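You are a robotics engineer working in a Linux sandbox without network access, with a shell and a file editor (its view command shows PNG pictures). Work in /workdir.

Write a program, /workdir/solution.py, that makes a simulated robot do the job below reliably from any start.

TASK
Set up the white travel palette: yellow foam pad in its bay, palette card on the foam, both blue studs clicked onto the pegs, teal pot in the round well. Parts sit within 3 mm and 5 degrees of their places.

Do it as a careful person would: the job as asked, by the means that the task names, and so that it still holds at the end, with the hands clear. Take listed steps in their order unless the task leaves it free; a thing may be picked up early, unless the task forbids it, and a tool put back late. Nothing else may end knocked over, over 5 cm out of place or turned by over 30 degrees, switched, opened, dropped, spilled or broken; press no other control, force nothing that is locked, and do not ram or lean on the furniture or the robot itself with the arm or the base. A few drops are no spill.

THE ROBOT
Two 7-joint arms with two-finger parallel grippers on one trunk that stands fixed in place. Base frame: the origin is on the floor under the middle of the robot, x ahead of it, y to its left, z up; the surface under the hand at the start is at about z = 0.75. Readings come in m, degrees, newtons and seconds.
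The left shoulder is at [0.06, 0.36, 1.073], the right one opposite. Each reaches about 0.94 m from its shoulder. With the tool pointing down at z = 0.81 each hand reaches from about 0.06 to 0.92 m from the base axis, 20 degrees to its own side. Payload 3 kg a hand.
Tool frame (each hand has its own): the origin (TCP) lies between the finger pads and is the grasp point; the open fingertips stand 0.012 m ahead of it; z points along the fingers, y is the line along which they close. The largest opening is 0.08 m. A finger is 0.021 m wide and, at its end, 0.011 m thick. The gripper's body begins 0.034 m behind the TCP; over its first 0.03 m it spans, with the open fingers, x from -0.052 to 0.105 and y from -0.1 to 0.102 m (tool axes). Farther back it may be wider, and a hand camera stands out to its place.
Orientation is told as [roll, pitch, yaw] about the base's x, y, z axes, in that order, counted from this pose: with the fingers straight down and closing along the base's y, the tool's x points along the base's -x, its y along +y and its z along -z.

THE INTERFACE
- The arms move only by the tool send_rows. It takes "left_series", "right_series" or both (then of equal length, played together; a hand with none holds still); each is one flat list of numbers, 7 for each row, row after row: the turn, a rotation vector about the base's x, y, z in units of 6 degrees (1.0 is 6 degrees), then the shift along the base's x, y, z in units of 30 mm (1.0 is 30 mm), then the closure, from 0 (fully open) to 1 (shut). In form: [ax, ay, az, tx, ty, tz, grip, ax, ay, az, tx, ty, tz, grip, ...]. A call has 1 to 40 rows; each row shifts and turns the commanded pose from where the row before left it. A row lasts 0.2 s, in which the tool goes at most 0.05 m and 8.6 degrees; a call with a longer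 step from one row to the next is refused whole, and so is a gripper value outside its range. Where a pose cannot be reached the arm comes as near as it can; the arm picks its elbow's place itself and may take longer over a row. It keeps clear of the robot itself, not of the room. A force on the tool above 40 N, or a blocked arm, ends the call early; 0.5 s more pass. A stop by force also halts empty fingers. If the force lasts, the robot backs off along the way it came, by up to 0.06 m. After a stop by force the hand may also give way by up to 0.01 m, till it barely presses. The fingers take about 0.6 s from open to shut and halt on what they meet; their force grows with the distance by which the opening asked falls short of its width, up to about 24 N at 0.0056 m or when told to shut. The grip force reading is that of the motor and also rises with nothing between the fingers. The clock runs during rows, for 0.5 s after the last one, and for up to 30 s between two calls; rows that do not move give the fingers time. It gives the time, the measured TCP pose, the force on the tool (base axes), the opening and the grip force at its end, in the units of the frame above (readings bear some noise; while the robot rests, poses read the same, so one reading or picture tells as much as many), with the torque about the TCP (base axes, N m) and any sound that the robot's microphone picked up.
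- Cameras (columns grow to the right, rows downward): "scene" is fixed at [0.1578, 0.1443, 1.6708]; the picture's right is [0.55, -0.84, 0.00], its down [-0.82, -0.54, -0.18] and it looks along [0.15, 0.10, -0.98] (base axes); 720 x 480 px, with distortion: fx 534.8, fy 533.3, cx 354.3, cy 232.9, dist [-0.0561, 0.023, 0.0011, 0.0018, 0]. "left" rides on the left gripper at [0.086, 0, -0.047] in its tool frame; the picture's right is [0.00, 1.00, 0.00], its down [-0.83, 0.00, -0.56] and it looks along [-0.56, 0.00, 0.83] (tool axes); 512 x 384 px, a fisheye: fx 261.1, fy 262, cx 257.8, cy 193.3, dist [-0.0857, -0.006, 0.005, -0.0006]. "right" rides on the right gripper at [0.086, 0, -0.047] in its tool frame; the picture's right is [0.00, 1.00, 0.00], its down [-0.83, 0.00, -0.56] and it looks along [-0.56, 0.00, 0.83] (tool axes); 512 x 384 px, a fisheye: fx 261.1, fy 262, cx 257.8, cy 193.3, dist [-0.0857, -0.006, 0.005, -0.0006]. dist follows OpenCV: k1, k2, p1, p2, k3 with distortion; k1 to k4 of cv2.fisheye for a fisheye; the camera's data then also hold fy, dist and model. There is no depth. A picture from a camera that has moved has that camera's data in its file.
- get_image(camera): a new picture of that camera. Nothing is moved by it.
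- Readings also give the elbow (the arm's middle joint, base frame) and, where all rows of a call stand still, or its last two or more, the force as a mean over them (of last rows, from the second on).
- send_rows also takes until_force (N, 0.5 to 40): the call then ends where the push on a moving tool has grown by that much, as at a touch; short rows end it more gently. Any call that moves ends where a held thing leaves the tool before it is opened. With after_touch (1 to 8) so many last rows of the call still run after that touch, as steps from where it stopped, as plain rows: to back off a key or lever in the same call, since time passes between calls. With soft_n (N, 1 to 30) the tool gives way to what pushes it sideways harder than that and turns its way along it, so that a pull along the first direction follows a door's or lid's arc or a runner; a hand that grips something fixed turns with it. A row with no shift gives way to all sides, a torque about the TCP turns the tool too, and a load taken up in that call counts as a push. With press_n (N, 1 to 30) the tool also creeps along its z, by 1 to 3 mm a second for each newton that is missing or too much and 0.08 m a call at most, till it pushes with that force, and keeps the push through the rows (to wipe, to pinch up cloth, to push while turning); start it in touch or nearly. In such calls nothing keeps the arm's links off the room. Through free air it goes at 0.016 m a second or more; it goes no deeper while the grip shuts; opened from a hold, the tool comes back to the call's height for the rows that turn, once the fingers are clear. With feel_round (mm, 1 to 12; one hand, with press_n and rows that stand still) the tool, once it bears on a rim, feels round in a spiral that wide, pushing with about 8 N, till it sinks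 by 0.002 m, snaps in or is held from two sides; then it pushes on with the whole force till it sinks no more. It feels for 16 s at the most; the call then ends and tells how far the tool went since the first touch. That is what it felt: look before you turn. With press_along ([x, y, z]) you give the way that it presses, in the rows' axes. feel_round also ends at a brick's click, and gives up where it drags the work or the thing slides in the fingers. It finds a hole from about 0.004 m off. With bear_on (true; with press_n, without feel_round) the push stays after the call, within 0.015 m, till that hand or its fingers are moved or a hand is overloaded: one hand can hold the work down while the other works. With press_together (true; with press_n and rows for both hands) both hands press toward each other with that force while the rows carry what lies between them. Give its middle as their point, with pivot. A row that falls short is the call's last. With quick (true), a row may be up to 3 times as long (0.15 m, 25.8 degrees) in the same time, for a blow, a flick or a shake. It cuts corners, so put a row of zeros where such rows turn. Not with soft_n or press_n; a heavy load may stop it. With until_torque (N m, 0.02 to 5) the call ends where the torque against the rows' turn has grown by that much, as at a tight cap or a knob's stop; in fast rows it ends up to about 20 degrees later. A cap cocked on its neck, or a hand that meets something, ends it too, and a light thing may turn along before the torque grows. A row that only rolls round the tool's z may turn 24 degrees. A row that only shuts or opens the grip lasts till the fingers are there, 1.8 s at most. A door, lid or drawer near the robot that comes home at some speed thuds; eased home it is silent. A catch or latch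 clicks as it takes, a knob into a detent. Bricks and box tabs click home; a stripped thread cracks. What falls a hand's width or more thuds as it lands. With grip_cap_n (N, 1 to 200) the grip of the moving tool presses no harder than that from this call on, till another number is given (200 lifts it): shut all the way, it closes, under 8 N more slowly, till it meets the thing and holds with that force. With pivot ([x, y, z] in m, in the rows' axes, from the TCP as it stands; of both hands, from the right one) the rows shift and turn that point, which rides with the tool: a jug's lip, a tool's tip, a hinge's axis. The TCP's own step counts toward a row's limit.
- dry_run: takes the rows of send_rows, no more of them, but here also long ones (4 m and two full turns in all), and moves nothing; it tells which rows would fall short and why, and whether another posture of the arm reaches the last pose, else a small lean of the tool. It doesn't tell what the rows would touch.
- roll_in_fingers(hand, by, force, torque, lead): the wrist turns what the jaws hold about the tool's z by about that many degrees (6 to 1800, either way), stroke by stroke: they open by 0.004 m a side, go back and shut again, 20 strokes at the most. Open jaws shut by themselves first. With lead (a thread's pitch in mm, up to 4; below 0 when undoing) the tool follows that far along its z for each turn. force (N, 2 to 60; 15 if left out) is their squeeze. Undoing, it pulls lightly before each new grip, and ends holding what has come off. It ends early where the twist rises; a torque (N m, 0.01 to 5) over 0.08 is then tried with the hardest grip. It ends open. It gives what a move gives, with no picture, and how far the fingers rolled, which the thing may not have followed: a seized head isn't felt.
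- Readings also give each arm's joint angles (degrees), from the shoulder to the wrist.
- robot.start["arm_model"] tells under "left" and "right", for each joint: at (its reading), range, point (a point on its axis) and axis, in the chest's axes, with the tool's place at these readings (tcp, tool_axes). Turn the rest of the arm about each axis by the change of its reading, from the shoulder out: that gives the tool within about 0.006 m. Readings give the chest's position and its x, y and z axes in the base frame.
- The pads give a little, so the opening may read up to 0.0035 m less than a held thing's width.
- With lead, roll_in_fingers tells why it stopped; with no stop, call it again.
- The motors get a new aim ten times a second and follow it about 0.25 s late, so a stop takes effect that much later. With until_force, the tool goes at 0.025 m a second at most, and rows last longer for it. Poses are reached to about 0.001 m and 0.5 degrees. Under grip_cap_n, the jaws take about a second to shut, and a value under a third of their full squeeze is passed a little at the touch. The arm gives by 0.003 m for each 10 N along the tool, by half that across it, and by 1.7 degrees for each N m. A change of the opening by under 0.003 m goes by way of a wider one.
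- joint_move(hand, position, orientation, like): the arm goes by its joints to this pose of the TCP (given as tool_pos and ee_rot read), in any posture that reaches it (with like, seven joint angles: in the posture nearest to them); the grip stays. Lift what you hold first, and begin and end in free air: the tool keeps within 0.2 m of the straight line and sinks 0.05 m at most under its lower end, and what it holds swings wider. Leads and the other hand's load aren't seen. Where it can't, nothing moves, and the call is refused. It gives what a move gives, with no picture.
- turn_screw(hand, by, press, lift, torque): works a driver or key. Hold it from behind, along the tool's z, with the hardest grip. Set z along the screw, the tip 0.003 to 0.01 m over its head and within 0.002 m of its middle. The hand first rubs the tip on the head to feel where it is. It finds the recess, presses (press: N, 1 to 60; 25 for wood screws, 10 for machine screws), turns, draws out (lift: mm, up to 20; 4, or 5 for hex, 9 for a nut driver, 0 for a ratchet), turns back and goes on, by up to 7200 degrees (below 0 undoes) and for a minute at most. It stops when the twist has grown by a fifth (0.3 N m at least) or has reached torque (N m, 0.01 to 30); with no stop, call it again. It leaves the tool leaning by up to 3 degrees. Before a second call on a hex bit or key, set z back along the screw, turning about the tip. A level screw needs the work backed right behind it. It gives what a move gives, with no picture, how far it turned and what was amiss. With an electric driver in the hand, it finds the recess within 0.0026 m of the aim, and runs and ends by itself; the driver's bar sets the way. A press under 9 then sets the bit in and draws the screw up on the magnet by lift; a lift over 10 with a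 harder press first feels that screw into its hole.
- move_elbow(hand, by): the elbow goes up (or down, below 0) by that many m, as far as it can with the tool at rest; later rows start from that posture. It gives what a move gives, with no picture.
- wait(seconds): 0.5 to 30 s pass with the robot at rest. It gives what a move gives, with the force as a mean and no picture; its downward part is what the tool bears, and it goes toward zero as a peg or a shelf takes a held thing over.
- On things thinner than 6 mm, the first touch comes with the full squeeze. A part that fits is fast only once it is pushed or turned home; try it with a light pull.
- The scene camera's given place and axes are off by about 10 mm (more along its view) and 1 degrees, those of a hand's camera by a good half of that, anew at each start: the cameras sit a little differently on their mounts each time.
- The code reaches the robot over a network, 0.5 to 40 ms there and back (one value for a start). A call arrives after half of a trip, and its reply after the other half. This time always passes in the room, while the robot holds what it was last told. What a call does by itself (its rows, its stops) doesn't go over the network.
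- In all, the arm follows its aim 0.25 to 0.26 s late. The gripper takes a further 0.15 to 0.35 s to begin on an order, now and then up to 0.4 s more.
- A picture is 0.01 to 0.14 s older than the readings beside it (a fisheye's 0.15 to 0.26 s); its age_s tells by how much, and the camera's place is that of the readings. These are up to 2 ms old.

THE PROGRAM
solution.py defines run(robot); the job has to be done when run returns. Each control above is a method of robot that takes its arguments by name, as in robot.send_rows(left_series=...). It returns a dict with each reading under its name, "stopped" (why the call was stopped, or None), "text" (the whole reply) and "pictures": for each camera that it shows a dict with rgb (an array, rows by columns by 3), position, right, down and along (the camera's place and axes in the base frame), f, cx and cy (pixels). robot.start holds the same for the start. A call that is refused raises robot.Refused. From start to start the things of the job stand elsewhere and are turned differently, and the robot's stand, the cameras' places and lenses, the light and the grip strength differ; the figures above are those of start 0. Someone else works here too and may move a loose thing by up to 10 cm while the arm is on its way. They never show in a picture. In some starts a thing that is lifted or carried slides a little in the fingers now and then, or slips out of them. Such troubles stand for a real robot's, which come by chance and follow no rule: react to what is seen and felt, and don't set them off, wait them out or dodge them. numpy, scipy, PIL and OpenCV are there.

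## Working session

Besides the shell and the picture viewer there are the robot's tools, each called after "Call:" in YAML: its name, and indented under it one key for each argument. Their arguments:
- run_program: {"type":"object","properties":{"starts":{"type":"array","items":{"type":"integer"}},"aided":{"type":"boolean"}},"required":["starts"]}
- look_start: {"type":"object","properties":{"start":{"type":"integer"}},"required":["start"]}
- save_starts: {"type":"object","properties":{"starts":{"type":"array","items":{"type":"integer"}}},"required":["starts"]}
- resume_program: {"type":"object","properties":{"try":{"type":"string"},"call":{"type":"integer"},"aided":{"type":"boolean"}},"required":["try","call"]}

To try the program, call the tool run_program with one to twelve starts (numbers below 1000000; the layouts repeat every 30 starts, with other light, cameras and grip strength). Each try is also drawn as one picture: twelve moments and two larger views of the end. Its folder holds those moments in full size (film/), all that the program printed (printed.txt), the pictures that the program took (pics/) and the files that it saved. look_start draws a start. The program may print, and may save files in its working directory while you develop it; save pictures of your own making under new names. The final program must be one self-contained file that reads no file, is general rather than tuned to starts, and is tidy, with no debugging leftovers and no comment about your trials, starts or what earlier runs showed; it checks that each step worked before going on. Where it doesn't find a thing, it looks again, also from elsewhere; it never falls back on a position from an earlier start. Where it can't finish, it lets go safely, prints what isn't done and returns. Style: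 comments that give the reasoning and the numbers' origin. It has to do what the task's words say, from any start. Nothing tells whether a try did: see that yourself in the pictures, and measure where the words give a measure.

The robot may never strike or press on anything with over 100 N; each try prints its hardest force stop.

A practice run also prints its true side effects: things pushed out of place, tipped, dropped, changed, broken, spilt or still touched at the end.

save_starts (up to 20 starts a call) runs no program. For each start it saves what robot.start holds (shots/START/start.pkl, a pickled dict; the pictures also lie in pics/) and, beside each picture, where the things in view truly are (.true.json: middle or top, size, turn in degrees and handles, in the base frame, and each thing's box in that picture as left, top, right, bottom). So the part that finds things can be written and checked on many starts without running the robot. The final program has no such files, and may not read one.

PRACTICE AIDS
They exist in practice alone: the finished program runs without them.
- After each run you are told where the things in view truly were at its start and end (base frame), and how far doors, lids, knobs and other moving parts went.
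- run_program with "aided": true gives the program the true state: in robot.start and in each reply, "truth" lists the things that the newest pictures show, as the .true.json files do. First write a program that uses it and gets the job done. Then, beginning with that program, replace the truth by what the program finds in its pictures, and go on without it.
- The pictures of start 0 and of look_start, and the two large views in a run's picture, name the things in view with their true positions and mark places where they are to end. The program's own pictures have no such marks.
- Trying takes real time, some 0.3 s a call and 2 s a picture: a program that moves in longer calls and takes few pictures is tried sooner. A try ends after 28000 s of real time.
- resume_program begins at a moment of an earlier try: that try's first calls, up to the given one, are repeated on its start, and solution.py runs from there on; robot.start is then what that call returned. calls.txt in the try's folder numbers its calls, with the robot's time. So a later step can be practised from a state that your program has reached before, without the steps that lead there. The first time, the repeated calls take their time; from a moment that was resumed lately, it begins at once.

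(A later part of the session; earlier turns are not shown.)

View /workdir/dev/m0.png

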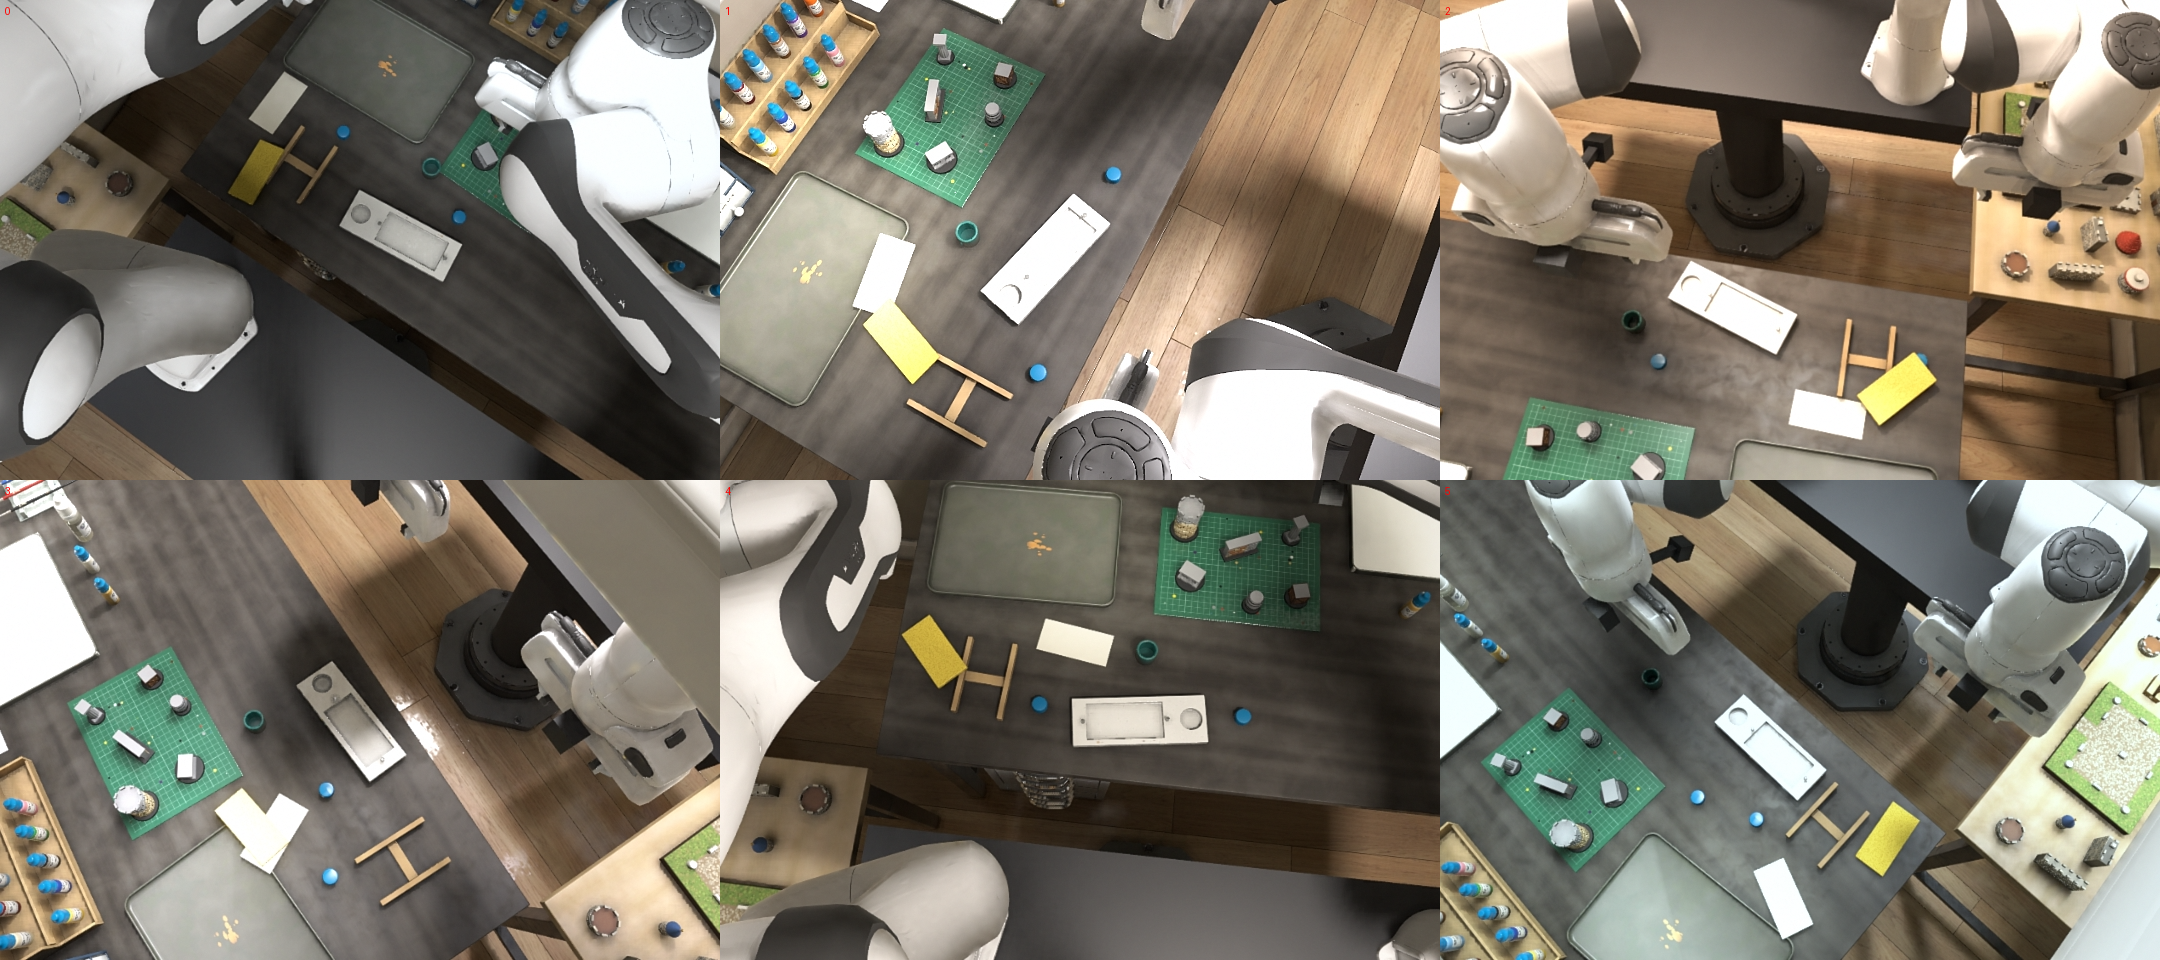

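View /workdir/dev/m1.png

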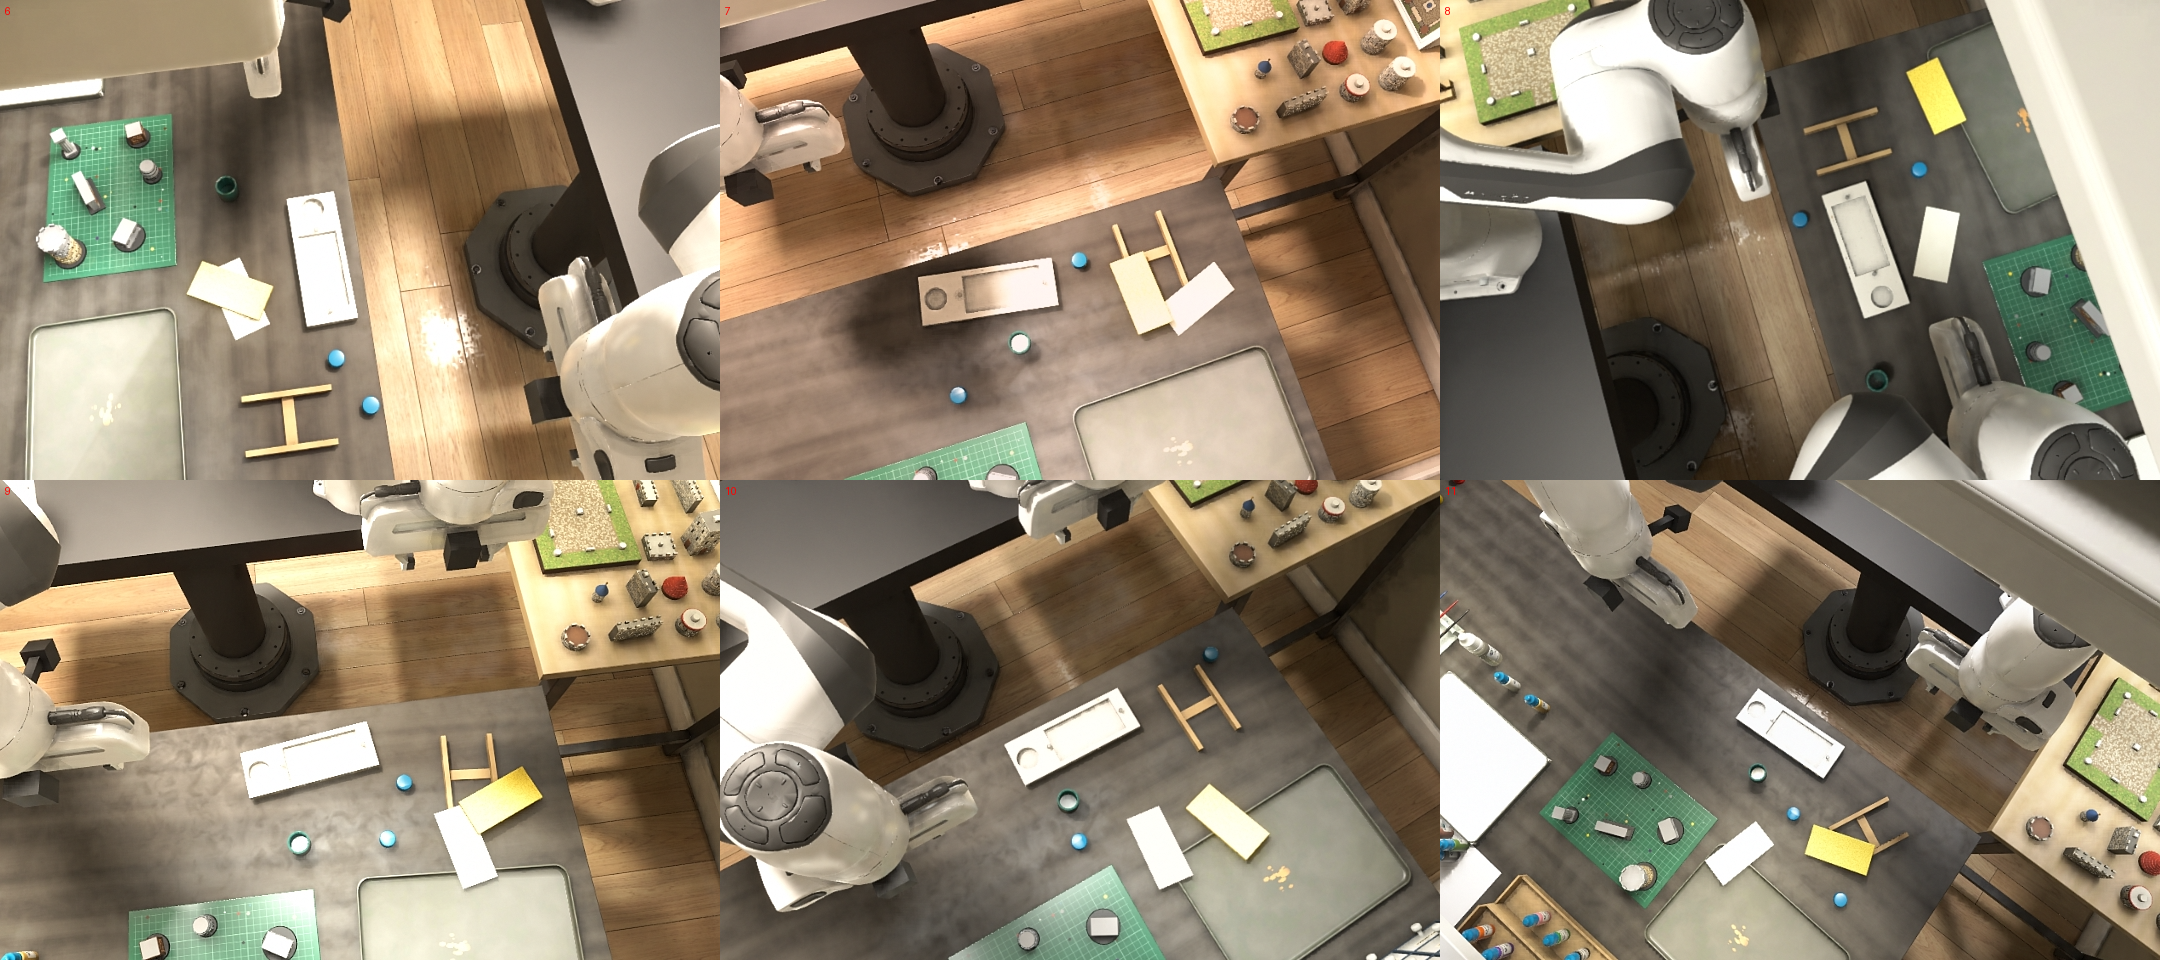

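View /workdir/dev/m2.png

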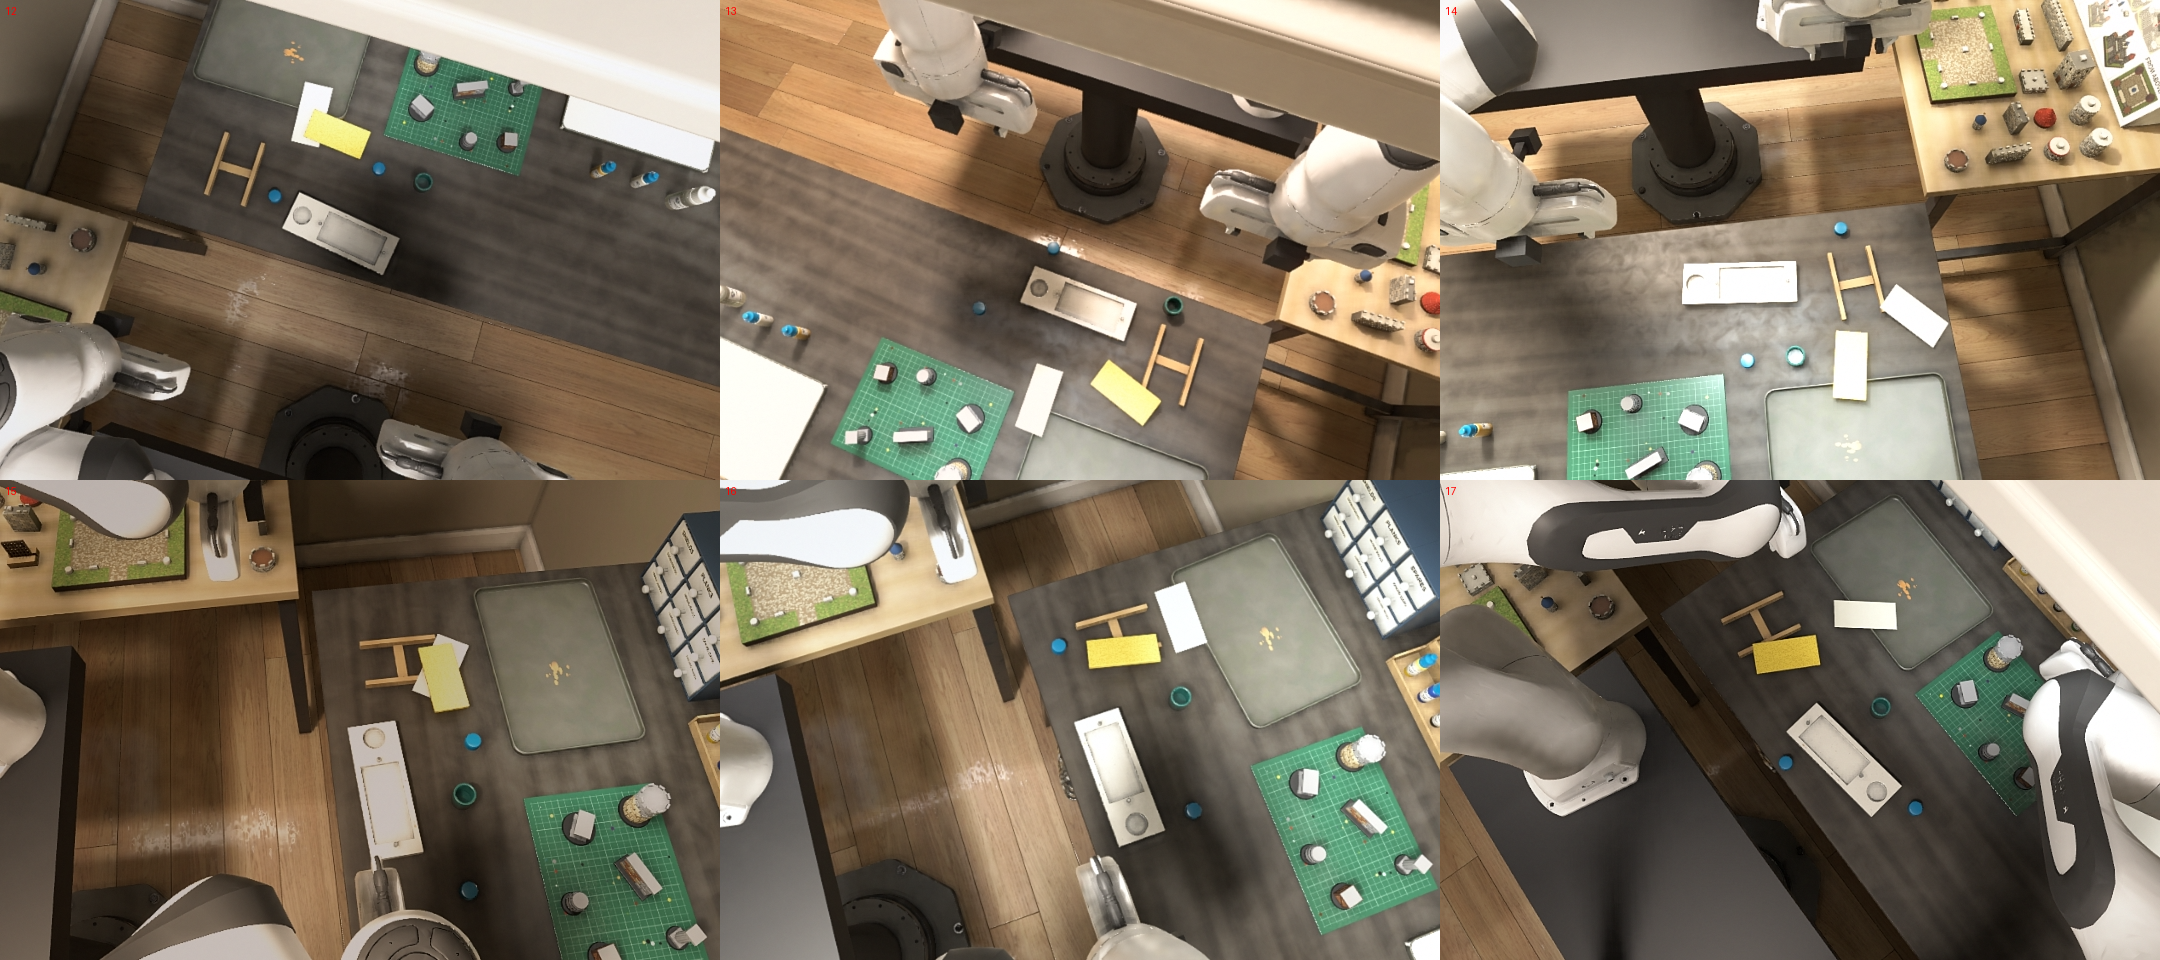

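View /workdir/dev/m3.png

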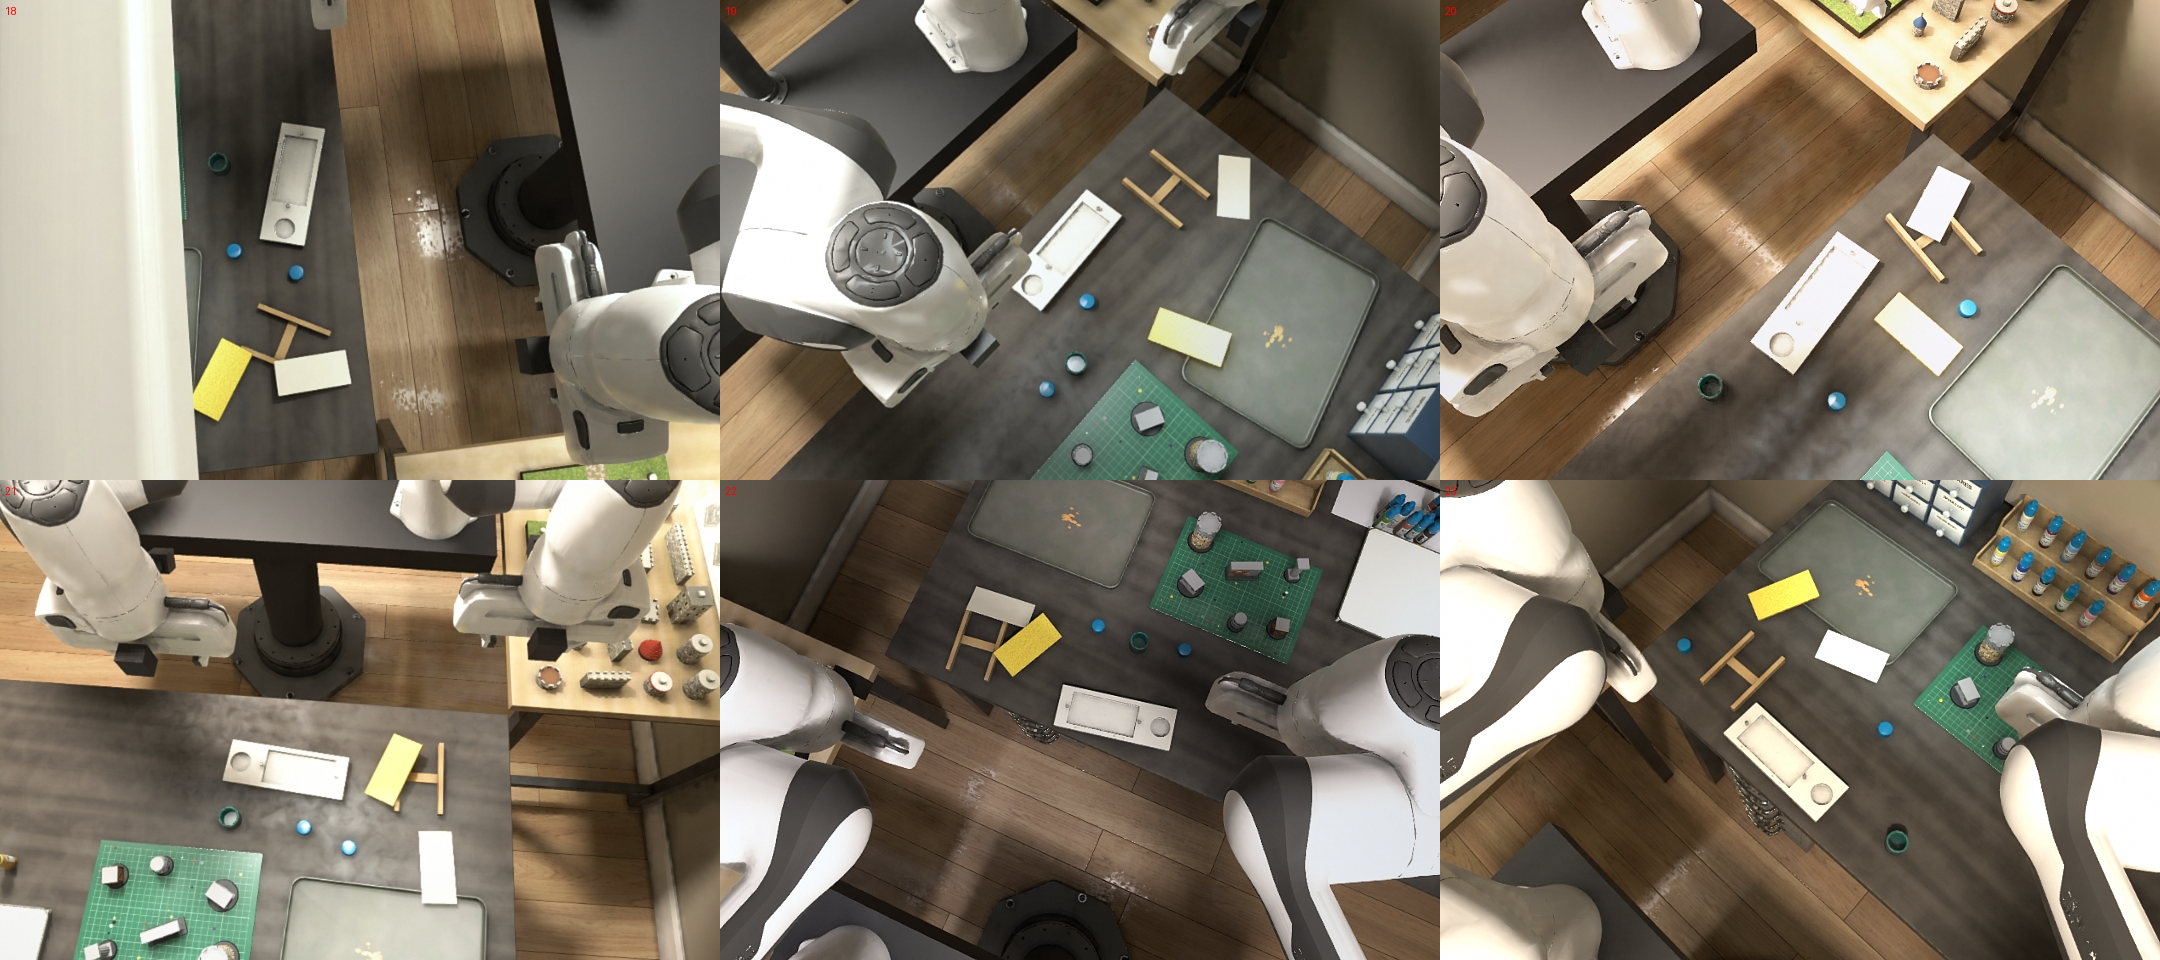

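View /workdir/dev/m4.png

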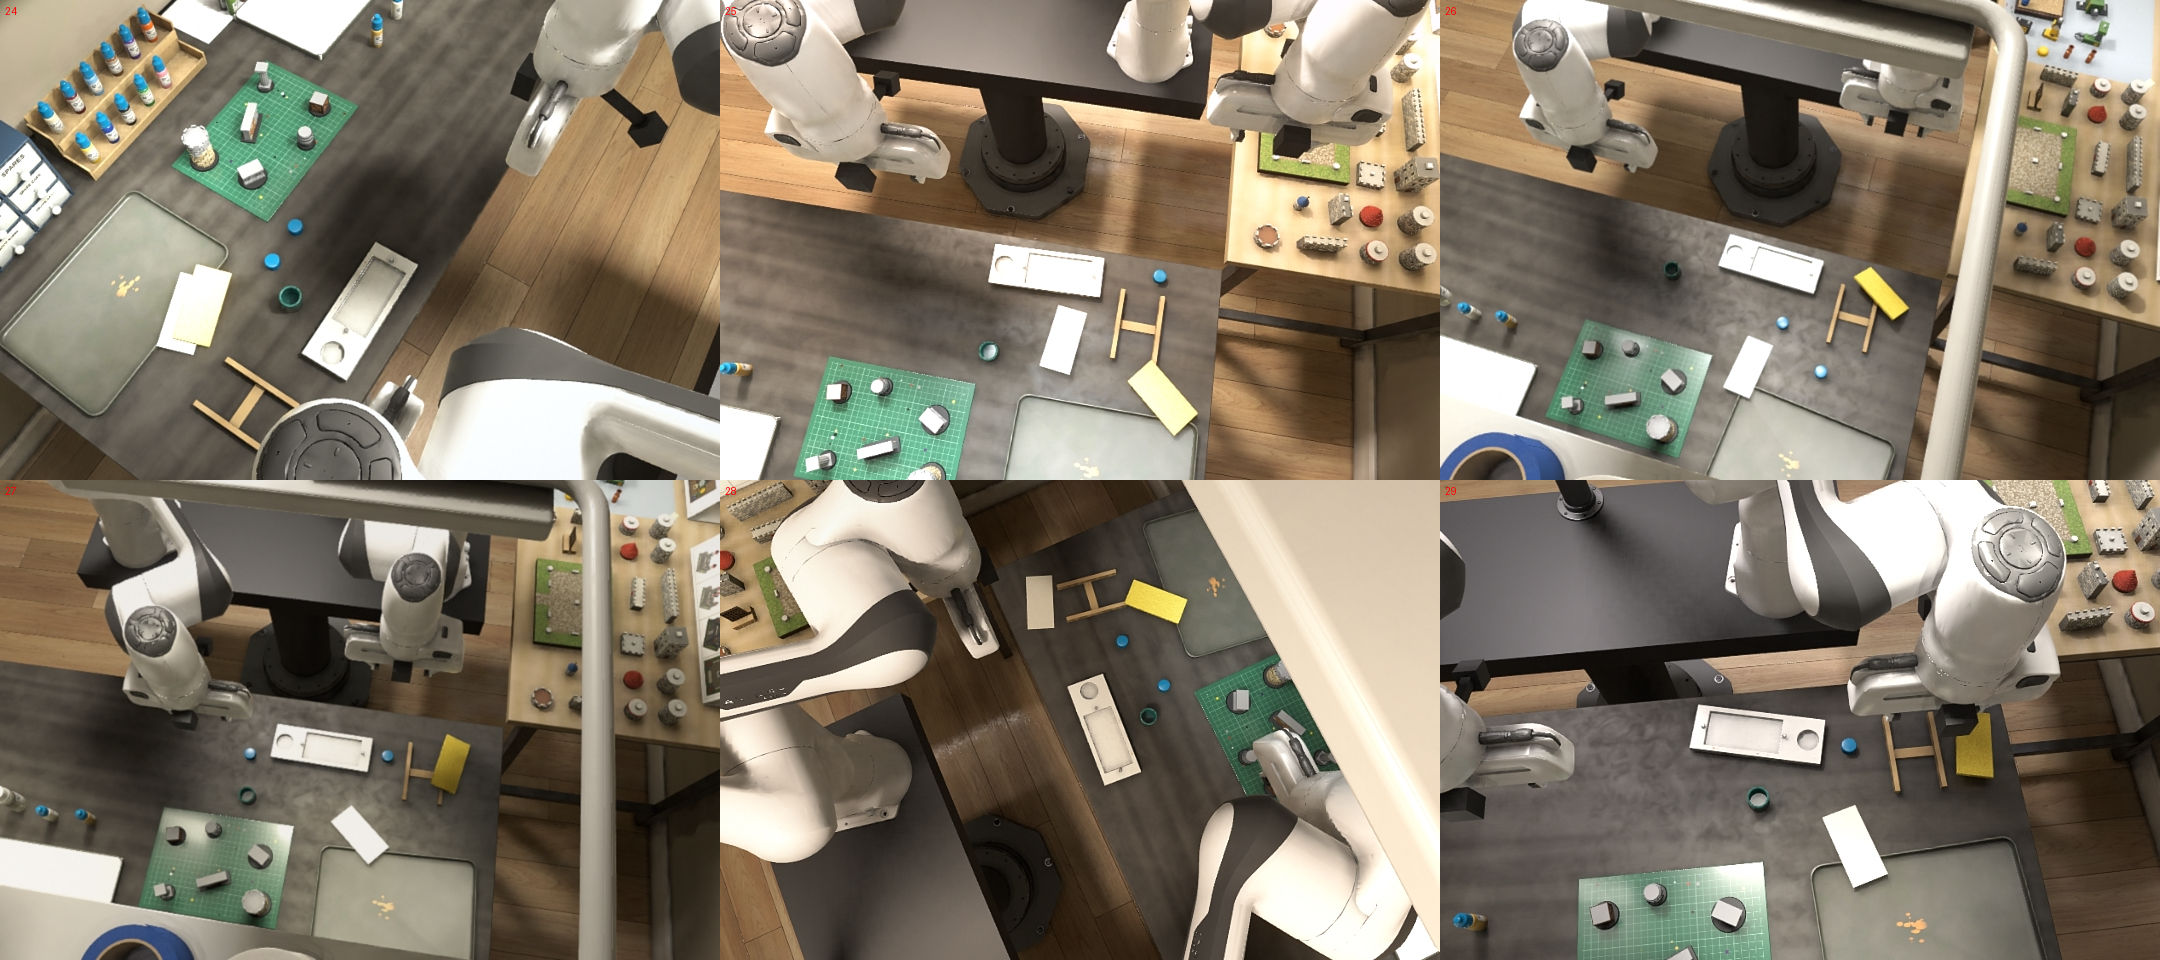

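```bash
cd /workdir; cat > dev/lib0.py <<'E'
import numpy as np, cv2, pickle, time, os
from scipy.spatial.transform import Rotation as Rot
R0 = np.diag([-1.,1.,-1.])
def rpyR(rpy): return Rot.from_euler('xyz', rpy, degrees=True).as_matrix() @ R0
def pose_R(yaw,pitch=0,roll=0):
    return (Rot.from_euler('z',yaw,degrees=True)*Rot.from_euler('y',pitch,degrees=True)*Rot.from_euler('x',roll,degrees=True)).as_matrix()@R0
class Arm:
    def __init__(s,robot,side):
        s.r=robot; s.side=side; s.last=robot.start; s.g=1-s.last[side+'_grip_width']/0.08; s.g=min(1,max(0,s.g))
    @property
    def p(s): return np.array(s.last[s.side+'_tool_pos'])
    @property
    def R(s): return rpyR(s.last[s.side+'_ee_rot'])
    def rows(s,rows,**k):
        s.last=s.r.send_rows(**{s.side+'_series':[float(v) for r in rows for v in r]},**k)
        return s.last
    def go(s,p,R=None,g=None,step=0.04,hold=0,**k):
        if g is not None: s.g=g
        d=np.array(p)-s.p
        rv=np.zeros(3) if R is None else Rot.from_matrix(R@s.R.T).as_rotvec(degrees=True)
        n=int(max(1,np.ceil(np.linalg.norm(d)/step),np.ceil(np.linalg.norm(rv)/8)))
        rows=[list(rv/n/6)+list(d/n/0.03)+[s.g]]*n+[[0]*6+[s.g]]*hold
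        for i in range(0,len(rows),40):
            r=s.rows(rows[i:i+40],**k)
            if r['stopped']: break
        return r
    def grip(s,g,n=3,**k):
        s.g=g
        return s.rows([[0]*6+[g]]*n,**k)
    def show(s,tag=''):
        l=s.last;k=s.side
        print(tag,'t',l['time_s'],l[k+'_tool_pos'],l[k+'_ee_rot'],'F',l[k+'_force'],'w',l[k+'_grip_width'],l[k+'_gripper_force'],'stop',l['stopped'],l.get('sound',''))
def thing(r,name,i=0):
    return [t for t in r['truth'] if name in t['name']][i]
E
cat > dev/e1.py <<'E'
def run(robot):
    print(os.getcwd(), os.path.exists('/workdir/dev'))
    print(type(robot.start['truth']), str(robot.start['truth'])[:600])
    print([m for m in dir(robot) if not m.startswith('_')])
    L=Arm(robot,'left'); Rr=Arm(robot,'right')
    r=Rr.go([0.45,-0.35,1.05]); print(r['text']); print(r.keys(), r['pictures'].keys())
    c=np.array([0.363,0.104,0.765])
    shots=[]
    def view(c,yaw,pitch,dist):
        R=pose_R(yaw,pitch)
        cam=c-R@np.array([-0.562,0,0.827])*dist
        p=cam-R@np.array([0.086,0,-0.047])
        t=time.time(); L.go(p,R,hold=1); L.show(f'view {p.round(4)} {time.time()-t:.1f}')
        t=time.time(); r=robot.get_image(camera='left'); print(time.time()-t, r.keys())
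        shots.append((L.last,r))
    view(c,0,0,0.2)
    view(c,0,34,0.17)
    view(c,0,34,0.12)
    view(c,-60,10,0.16)
    view(c,60,10,0.16)
    view(c+[0.005,-0.05,0],0,-10,0.13)
    view(c+[-0.005,0.06,0],0,-10,0.13)
    print(shots[-1][1]['text'])
    r=robot.dry_run(left_series=[0,0,0,20,5,0,0]); print(r)
    pickle.dump(shots,open('shots.pkl','wb'))
E
cat dev/lib0.py dev/e1.py > solution.py
```

```text
(no output)
```

Call:
run_program:
  starts: [4]
  aided: true

```text
start 4: the program ran to its end; ended at 19 s after 16 calls; force stops 0; side effects: none; picture: runs/004_start4/film.png
truly, at the start (base frame, m): travel palette middle [0.363, 0.104, 0.761], turned -82.0 degrees; yellow foam pad middle [0.441, 0.434, 0.761], turned 42.0 degrees; palette card middle [0.484, 0.215, 0.75], turned 81.0 degrees; teal water pot middle [0.472, 0.102, 0.765], turned 9.0 degrees; blue press stud middle [0.373, 0.258, 0.757], turned -54.0 degrees; blue press stud middle [0.387, -0.054, 0.757], turned 170.0 degrees; model wall middle [0.675, -0.038, 0.77], turned -66.0 degrees; model barrel middle [0.578, -0.062, 0.77], turned -90.0 degrees; model tower middle [0.705, 0.055, 0.788], turned -90.0 degrees; model pillar middle [0.71, -0.125, 0.779], turned -65.0 degrees; work mat middle [0.645, -0.04, 0.751], turned -90.0 degrees; model altar middle [0.615, 0.04, 0.766], turned -118.0 degrees; model crate middle [0.6, -0.135, 0.767], turned -78.0 degrees; pad rest middle [0.406, 0.348, 0.757], turned -94.0 degrees; bottle cap middle [0.595, -0.315, 0.808], turned -82.0 degrees; round battlement middle [0.19, 0.578, 0.749], turned 0.0 degrees
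truly, at the end (base frame, m): travel palette middle [0.363, 0.104, 0.761], turned -82.0 degrees; yellow foam pad middle [0.441, 0.434, 0.761], turned 42.0 degrees; palette card middle [0.484, 0.215, 0.75], turned 81.0 degrees; teal water pot middle [0.472, 0.102, 0.765], turned 9.0 degrees; blue press stud middle [0.373, 0.258, 0.757], turned -54.0 degrees; blue press stud middle [0.387, -0.054, 0.757], turned 170.0 degrees; pad rest middle [0.406, 0.348, 0.757], turned -94.0 degrees; bottle cap middle [0.595, -0.315, 0.808], turned -82.0 degrees; model altar middle [0.615, 0.04, 0.766], turned -118.0 degrees; light flesh paint bottle middle [0.595, -0.315, 0.784], turned -82.0 degrees; model barrel middle [0.578, -0.062, 0.77], turned -90.0 degrees; palette lid middle [0.65, 0.315, 0.756], turned -89.0 degrees; work mat middle [0.645, -0.04, 0.751], turned -90.0 degrees; model tower middle [0.705, 0.055, 0.788], turned -90.0 degrees; model wall middle [0.675, -0.038, 0.77], turned -66.0 degrees; model crate middle [0.6, -0.135, 0.767], turned -78.0 degrees
truly, parts that move: top desk drawer unit drawer slides from 0 (shut) to 315 (open) mm: 0 at the start, 0 to 0 on the way, 0 at the end
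'row 1 (row 1: the arm is stretched; short by 0.065 m and 0.0 degrees; no clear posture reaches the last pose from here)', 'truth': [{'name': 'travel palette', 'centre': [0.363, 0.104, 0.761], 'size': [0.204, 0.074, 0.023], 'yaw': -82.0, 'tilt': 0, 'foot_top_z': [0.75, 0.773]}, {'name': 'yellow foam pad', 'centre': [0.441, 0.434, 0.761], 'size': [0.115, 0.055, 0.006], 'yaw': 42.0, 'tilt': 7, 'foot_top_z': [0.75, 0.772]}, {'name': 'palette card', 'centre': [0.484, 0.215, 0.75], 'size': [0.114, 0.054, 0.001], 'yaw': 81.0, 'tilt': 0, 'foot_top_z': [0.75, 0.751]}, {'name': 'teal water pot', 'centre': [0.472, 0.102, 0.765], 'size': [0.032, 0.032, 0.03], 'yaw': 9.0, 'tilt': 0, 'foot_top_z': [0.75, 0.78]}, {'name': 'blue press stud', 'centre': [0.373, 0.258, 0.757], 'size': [0.024, 0.024, 0.014], 'yaw': -54.0, 'tilt': 0, 'foot_top_z': [0.75, 0.764]}, {'name': 'blue press stud', 'centre': [0.387, -0.054, 0.757], 'size': [0.024, 0.024, 0.014], 'yaw': 170.0, 'tilt': 0, 'foot_top_z': [0.75, 0.764]}, {'name': 'pad rest', 'centre': [0.406, 0.348, 0.757], 'size': [0.08, 0.124, 0.014], 'yaw': -94.0, 'tilt': 0, 'foot_top_z': [0.75, 0.764]}, {'name': 'bottle cap', 'centre': [0.595, -0.315, 0.808], 'size': [0.02, 0.02, 0.028], 'yaw': -82.0, 'tilt': 0, 'foot_top_z': [0.794, 0.822]}, {'name': 'model altar', 'centre': [0.615, 0.04, 0.766], 'size': [0.05, 0.05, 0.026], 'yaw': -118.0, 'tilt': 0, 'foot_top_z': [0.753, 0.779]}, {'name': 'light flesh paint bottle', 'centre': [0.595, -0.315, 0.784], 'size': [0.021, 0.021, 0.068], 'yaw': -82.0, 'tilt': 0, 'foot_top_z': [0.75, 0.818]}, {'name': 'top desk drawer unit drawer', 'centre': [0.448, 0.26, 0.537], 'handles': [[0.29, 0.26, 0.552]], 'moves': 'slides', 'axis': [-1.0, 0.0, 0.0], 'now': 0.0, 'shut_open': [0.0, 0.315]}, {'name': 'model barrel', 'centre':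 [0.578, -0.062, 0.77], 'size': [0.032, 0.032, 0.034], 'yaw': -90.0, 'tilt': 0, 'foot_top_z': [0.753, 0.786]}, {'name': 'palette lid', 'centre': [0.65, 0.315, 0.756], 'size': [0.308, 0.212, 0.012], 'yaw': -89.0, 'tilt': 0, 'foot_top_z': [0.75, 0.762]}, {'name': 'work mat', 'centre': [0.645, -0.04, 0.751], 'size': [0.27, 0.2, 0.003], 'yaw': -90.0, 'tilt': 0, 'foot_top_z': [0.75, 0.753]}, {'name': 'model tower', 'centre': [0.705, 0.055, 0.788], 'size': [0.05, 0.05, 0.07], 'yaw': -90.0, 'tilt': 0, 'foot_top_z': [0.753, 0.822]}, {'name': 'model wall', 'centre': [0.675, -0.038, 0.77], 'size': [0.062, 0.026, 0.034], 'yaw': -66.0, 'tilt': 0, 'foot_top_z': [0.753, 0.787]}], 'pictures': {}}
```

```bash
cd /workdir; ls -R runs/004_start4 | head -60; cut -c1-330 runs/004_start4/printed.txt | head -70; cat runs/004_start4/calls.txt | cut -c1-200
```

```text
runs/004_start4:
calls.txt
film
film.png
pics
printed.txt
shots.pkl
solution.py

runs/004_start4/film:
00_0s.png
01_0s.png
02_6s.png
03_6s.png
04_6s.png
05_11s.png
06_11s.png
07_17s.png
08_17s.png
09_17s.png
10_19s.png
11_19s.png

runs/004_start4/pics:
000_left.json
000_left.png
000_right.json
000_right.png
000_scene.json
000_scene.png
004_left.json
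004_left.png
006_left.json
006_left.png
008_left.json
008_left.png
011_left.json
011_left.png
013_left.json
013_left.png
016_left.json
016_left.png
018_left.json
018_left.png
/workdir/runs/004_start4 True
<class 'list'> [{'name': 'travel palette', 'centre': [0.363, 0.104, 0.761], 'size': [0.204, 0.074, 0.023], 'yaw': -82.0, 'tilt': 0, 'foot_top_z': [0.75, 0.773]}, {'name': 'yellow foam pad', 'centre': [0.441, 0.434, 0.761], 'size': [0.115, 0.055, 0.006], 'yaw': 42.0, 'tilt': 7, 'foot_top_z': [0.75, 0.772]}, {'name': 'palette card
['Refused', 'start']
time_s: 2.4
left_tool_pos: [0.4321, 0.5107, 1.0238]
left_ee_rot: [0.0, 0.0, 0.0]
left_force: [1.1, -0.5, 0.0]
left_wrist_torque: [-0.03, -0.01, -0.03]
left_grip_width: 0.08
left_gripper_force: 0.1
left_joint angles: [-23.2, -22.2, 1.1, 149.3, 0.5, 52.9, -22.5]
left_elbow: [0.0215, 0.3408, 1.3959]
right_tool_pos: [0.4494, -0.346, 1.0491]
right_ee_rot: [0.1, -0.1, 0.1]
right_force: [0.0, 0.8, -0.2]
right_wrist_torque: [-0.03, 0.01, -0.03]
right_grip_width: 0.08
right_gripper_force: 0.0
right_joint angles: [9.7, -26.7, -7.4, 148.9, -3.8, 57.5, 5.0]
right_elbow: [-0.0067, -0.3799, 1.3918]
right joints allow a turn about the tool's z of: [160.0, -260.0]
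chest position: [0.0003, 0.0002, 1.073]
chest axes: [[1.0, -0.0001, -0.0002], [0.0001, 1.0, -0.0001], [0.0002, 0.0001, 1.0]]
dict_keys(['stopped', 'text', 'time_s', 'left_tool_pos', 'left_ee_rot', 'left_force', 'left_wrist_torque', 'left_grip_width', 'left_gripper_force', 'left_joint angles', 'left_elbow', 'right_tool_pos', 'right_ee_rot', 'right_force', 'right_wrist_torque', 'right_grip_width', 'right_gripper_force', 'right_joint angles', 'right_elbo
view [0.3366 0.104  0.8834] 1.8 t 5.5 [0.3348, 0.1019, 0.8853] [0.1, 0.0, 0.0] F [0.5, 0.6, -0.7] w 0.08 0.1 stop None 
1.7088735103607178 dict_keys(['stopped', 'text', 'taken', 'truth', 'pictures'])
view [0.4074 0.104  0.8479] 1.1 t 7.4 [0.408, 0.1051, 0.8466] [-0.1, 34.0, -0.1] F [0.3, -0.1, -0.5] w 0.08 0.0 stop None 
1.4887046813964844 dict_keys(['stopped', 'text', 'taken', 'truth', 'pictures'])
view [0.4076 0.104  0.7979] 0.8 t 8.6 [0.4092, 0.1032, 0.798] [-0.1, 33.9, -0.1] F [-0.3, -0.5, -0.1] w 0.08 0.0 stop None 
1.2425472736358643 dict_keys(['stopped', 'text', 'taken', 'truth', 'pictures'])
view [0.3685 0.0945 0.8497] 1.5 t 11.2 [0.3688, 0.0956, 0.849] [0.0, 10.4, -59.9] F [0.6, -0.1, 0.2] w 0.08 0.0 stop None 
1.7383604049682617 dict_keys(['stopped', 'text', 'taken', 'truth', 'pictures'])
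view [0.3685 0.1135 0.8497] 2.2 t 15.0 [0.369, 0.113, 0.8493] [0.1, 9.8, 60.3] F [-0.4, -0.5, 0.1] w 0.08 0.1 stop None 
1.366645097732544 dict_keys(['stopped', 'text', 'taken', 'truth', 'pictures'])
view [0.3702 0.054  0.8268] 1.4 t 17.4 [0.3694, 0.0545, 0.8274] [-0.1, -9.9, -0.3] F [1.0, 0.1, 0.0] w 0.08 0.1 stop None 
1.7863545417785645 dict_keys(['stopped', 'text', 'taken', 'truth', 'pictures'])
view [0.3602 0.164  0.8268] 0.9 t 18.8 [0.3603, 0.1628, 0.8274] [0.1, -10.0, 0.1] F [-0.1, -0.2, -0.4] w 0.08 0.0 stop None 
1.2124853134155273 dict_keys(['stopped', 'text', 'taken', 'truth', 'pictures'])
taken
{'stopped': None, 'text': 'left hand would fall short: row 1 (row 1: the arm is stretched; short by 0.065 m and 0.0 degrees; no clear posture reaches the last pose from here)', 'left hand would fall short': 'row 1 (row 1: the arm is stretched; short by 0.065 m and 0.0 degrees; no clear posture reaches the last pose from here)', 
1 2.4 s send_rows
2 5.5 s send_rows
3 5.6 s get_image
4 7.4 s send_rows
5 7.4 s get_image
6 8.6 s send_rows
7 8.6 s get_image
8 11.2 s send_rows
9 11.2 s get_image
10 15.0 s send_rows
11 15.0 s get_image
12 17.4 s send_rows
13 17.4 s get_image
14 18.8 s send_rows
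15 18.8 s get_image
16 18.9 s dry_run
```

View /workdir/runs/004_start4/film.png

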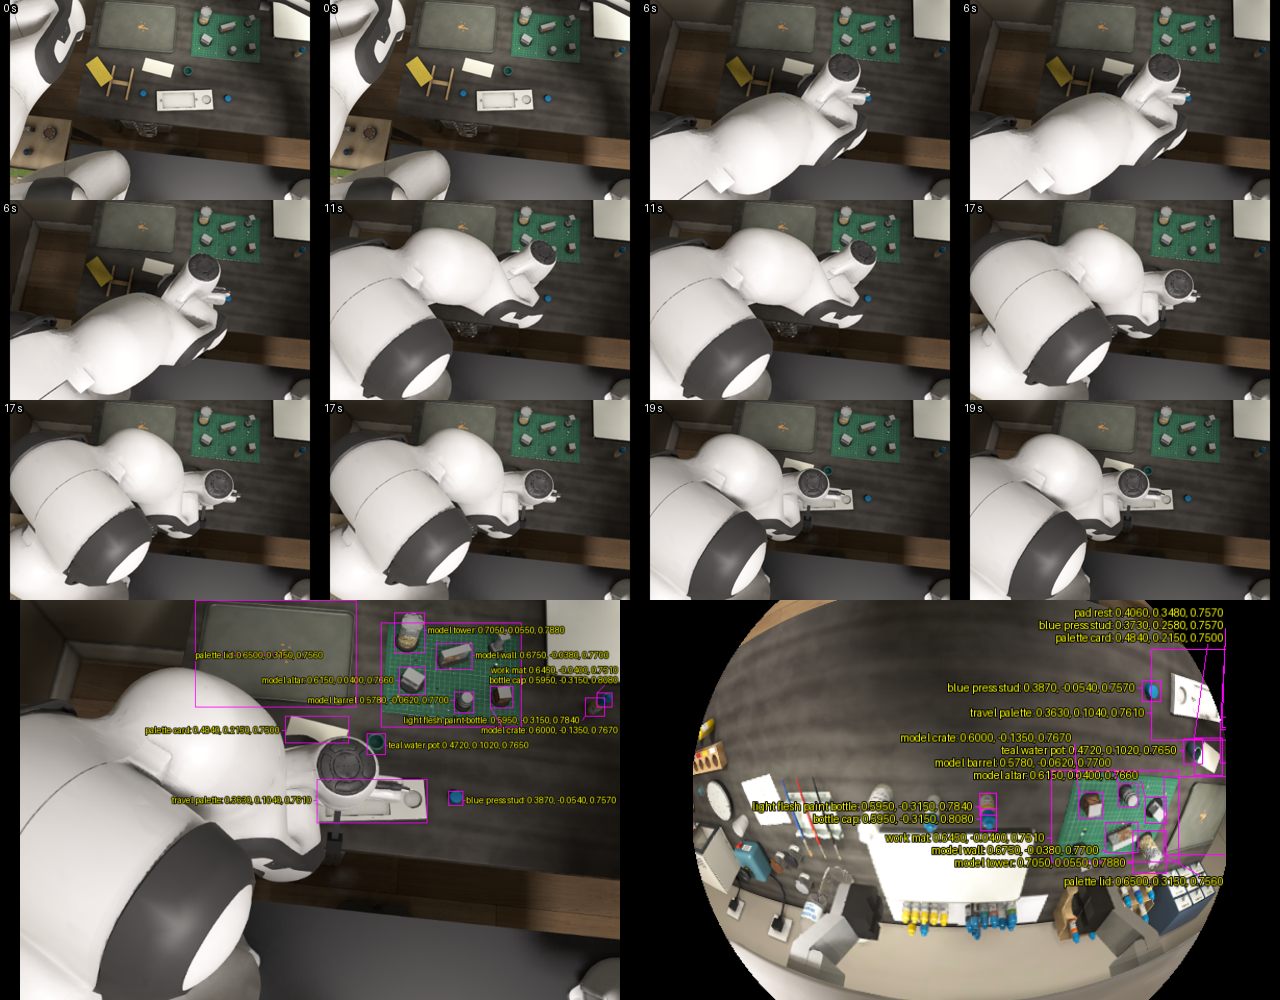

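```bash
cd /workdir; cat > dev/mont.py <<'E'
import sys
from PIL import Image, ImageDraw
out=sys.argv[1]; cols=int(sys.argv[2]); sc=float(sys.argv[3]); fs=sys.argv[4:]
ims=[Image.open(f).convert('RGB') for f in fs]
w=int(512*sc);h=int(384*sc)
M=Image.new('RGB',(w*cols,h*((len(ims)+cols-1)//cols)))
for i,im in enumerate(ims):
    im=im.resize((w,h),Image.BICUBIC); ImageDraw.Draw(im).text((3,3),fs[i].split('/')[-1],fill=(255,0,0)); M.paste(im,((i%cols)*w,(i//cols)*h))
M.save(out)
E
cd runs/004_start4/pics; python3 ../../../dev/mont.py /workdir/dev/v.png 2 1.7 004_left.png 008_left.png 016_left.png 018_left.png
```

```text
(no output)
```

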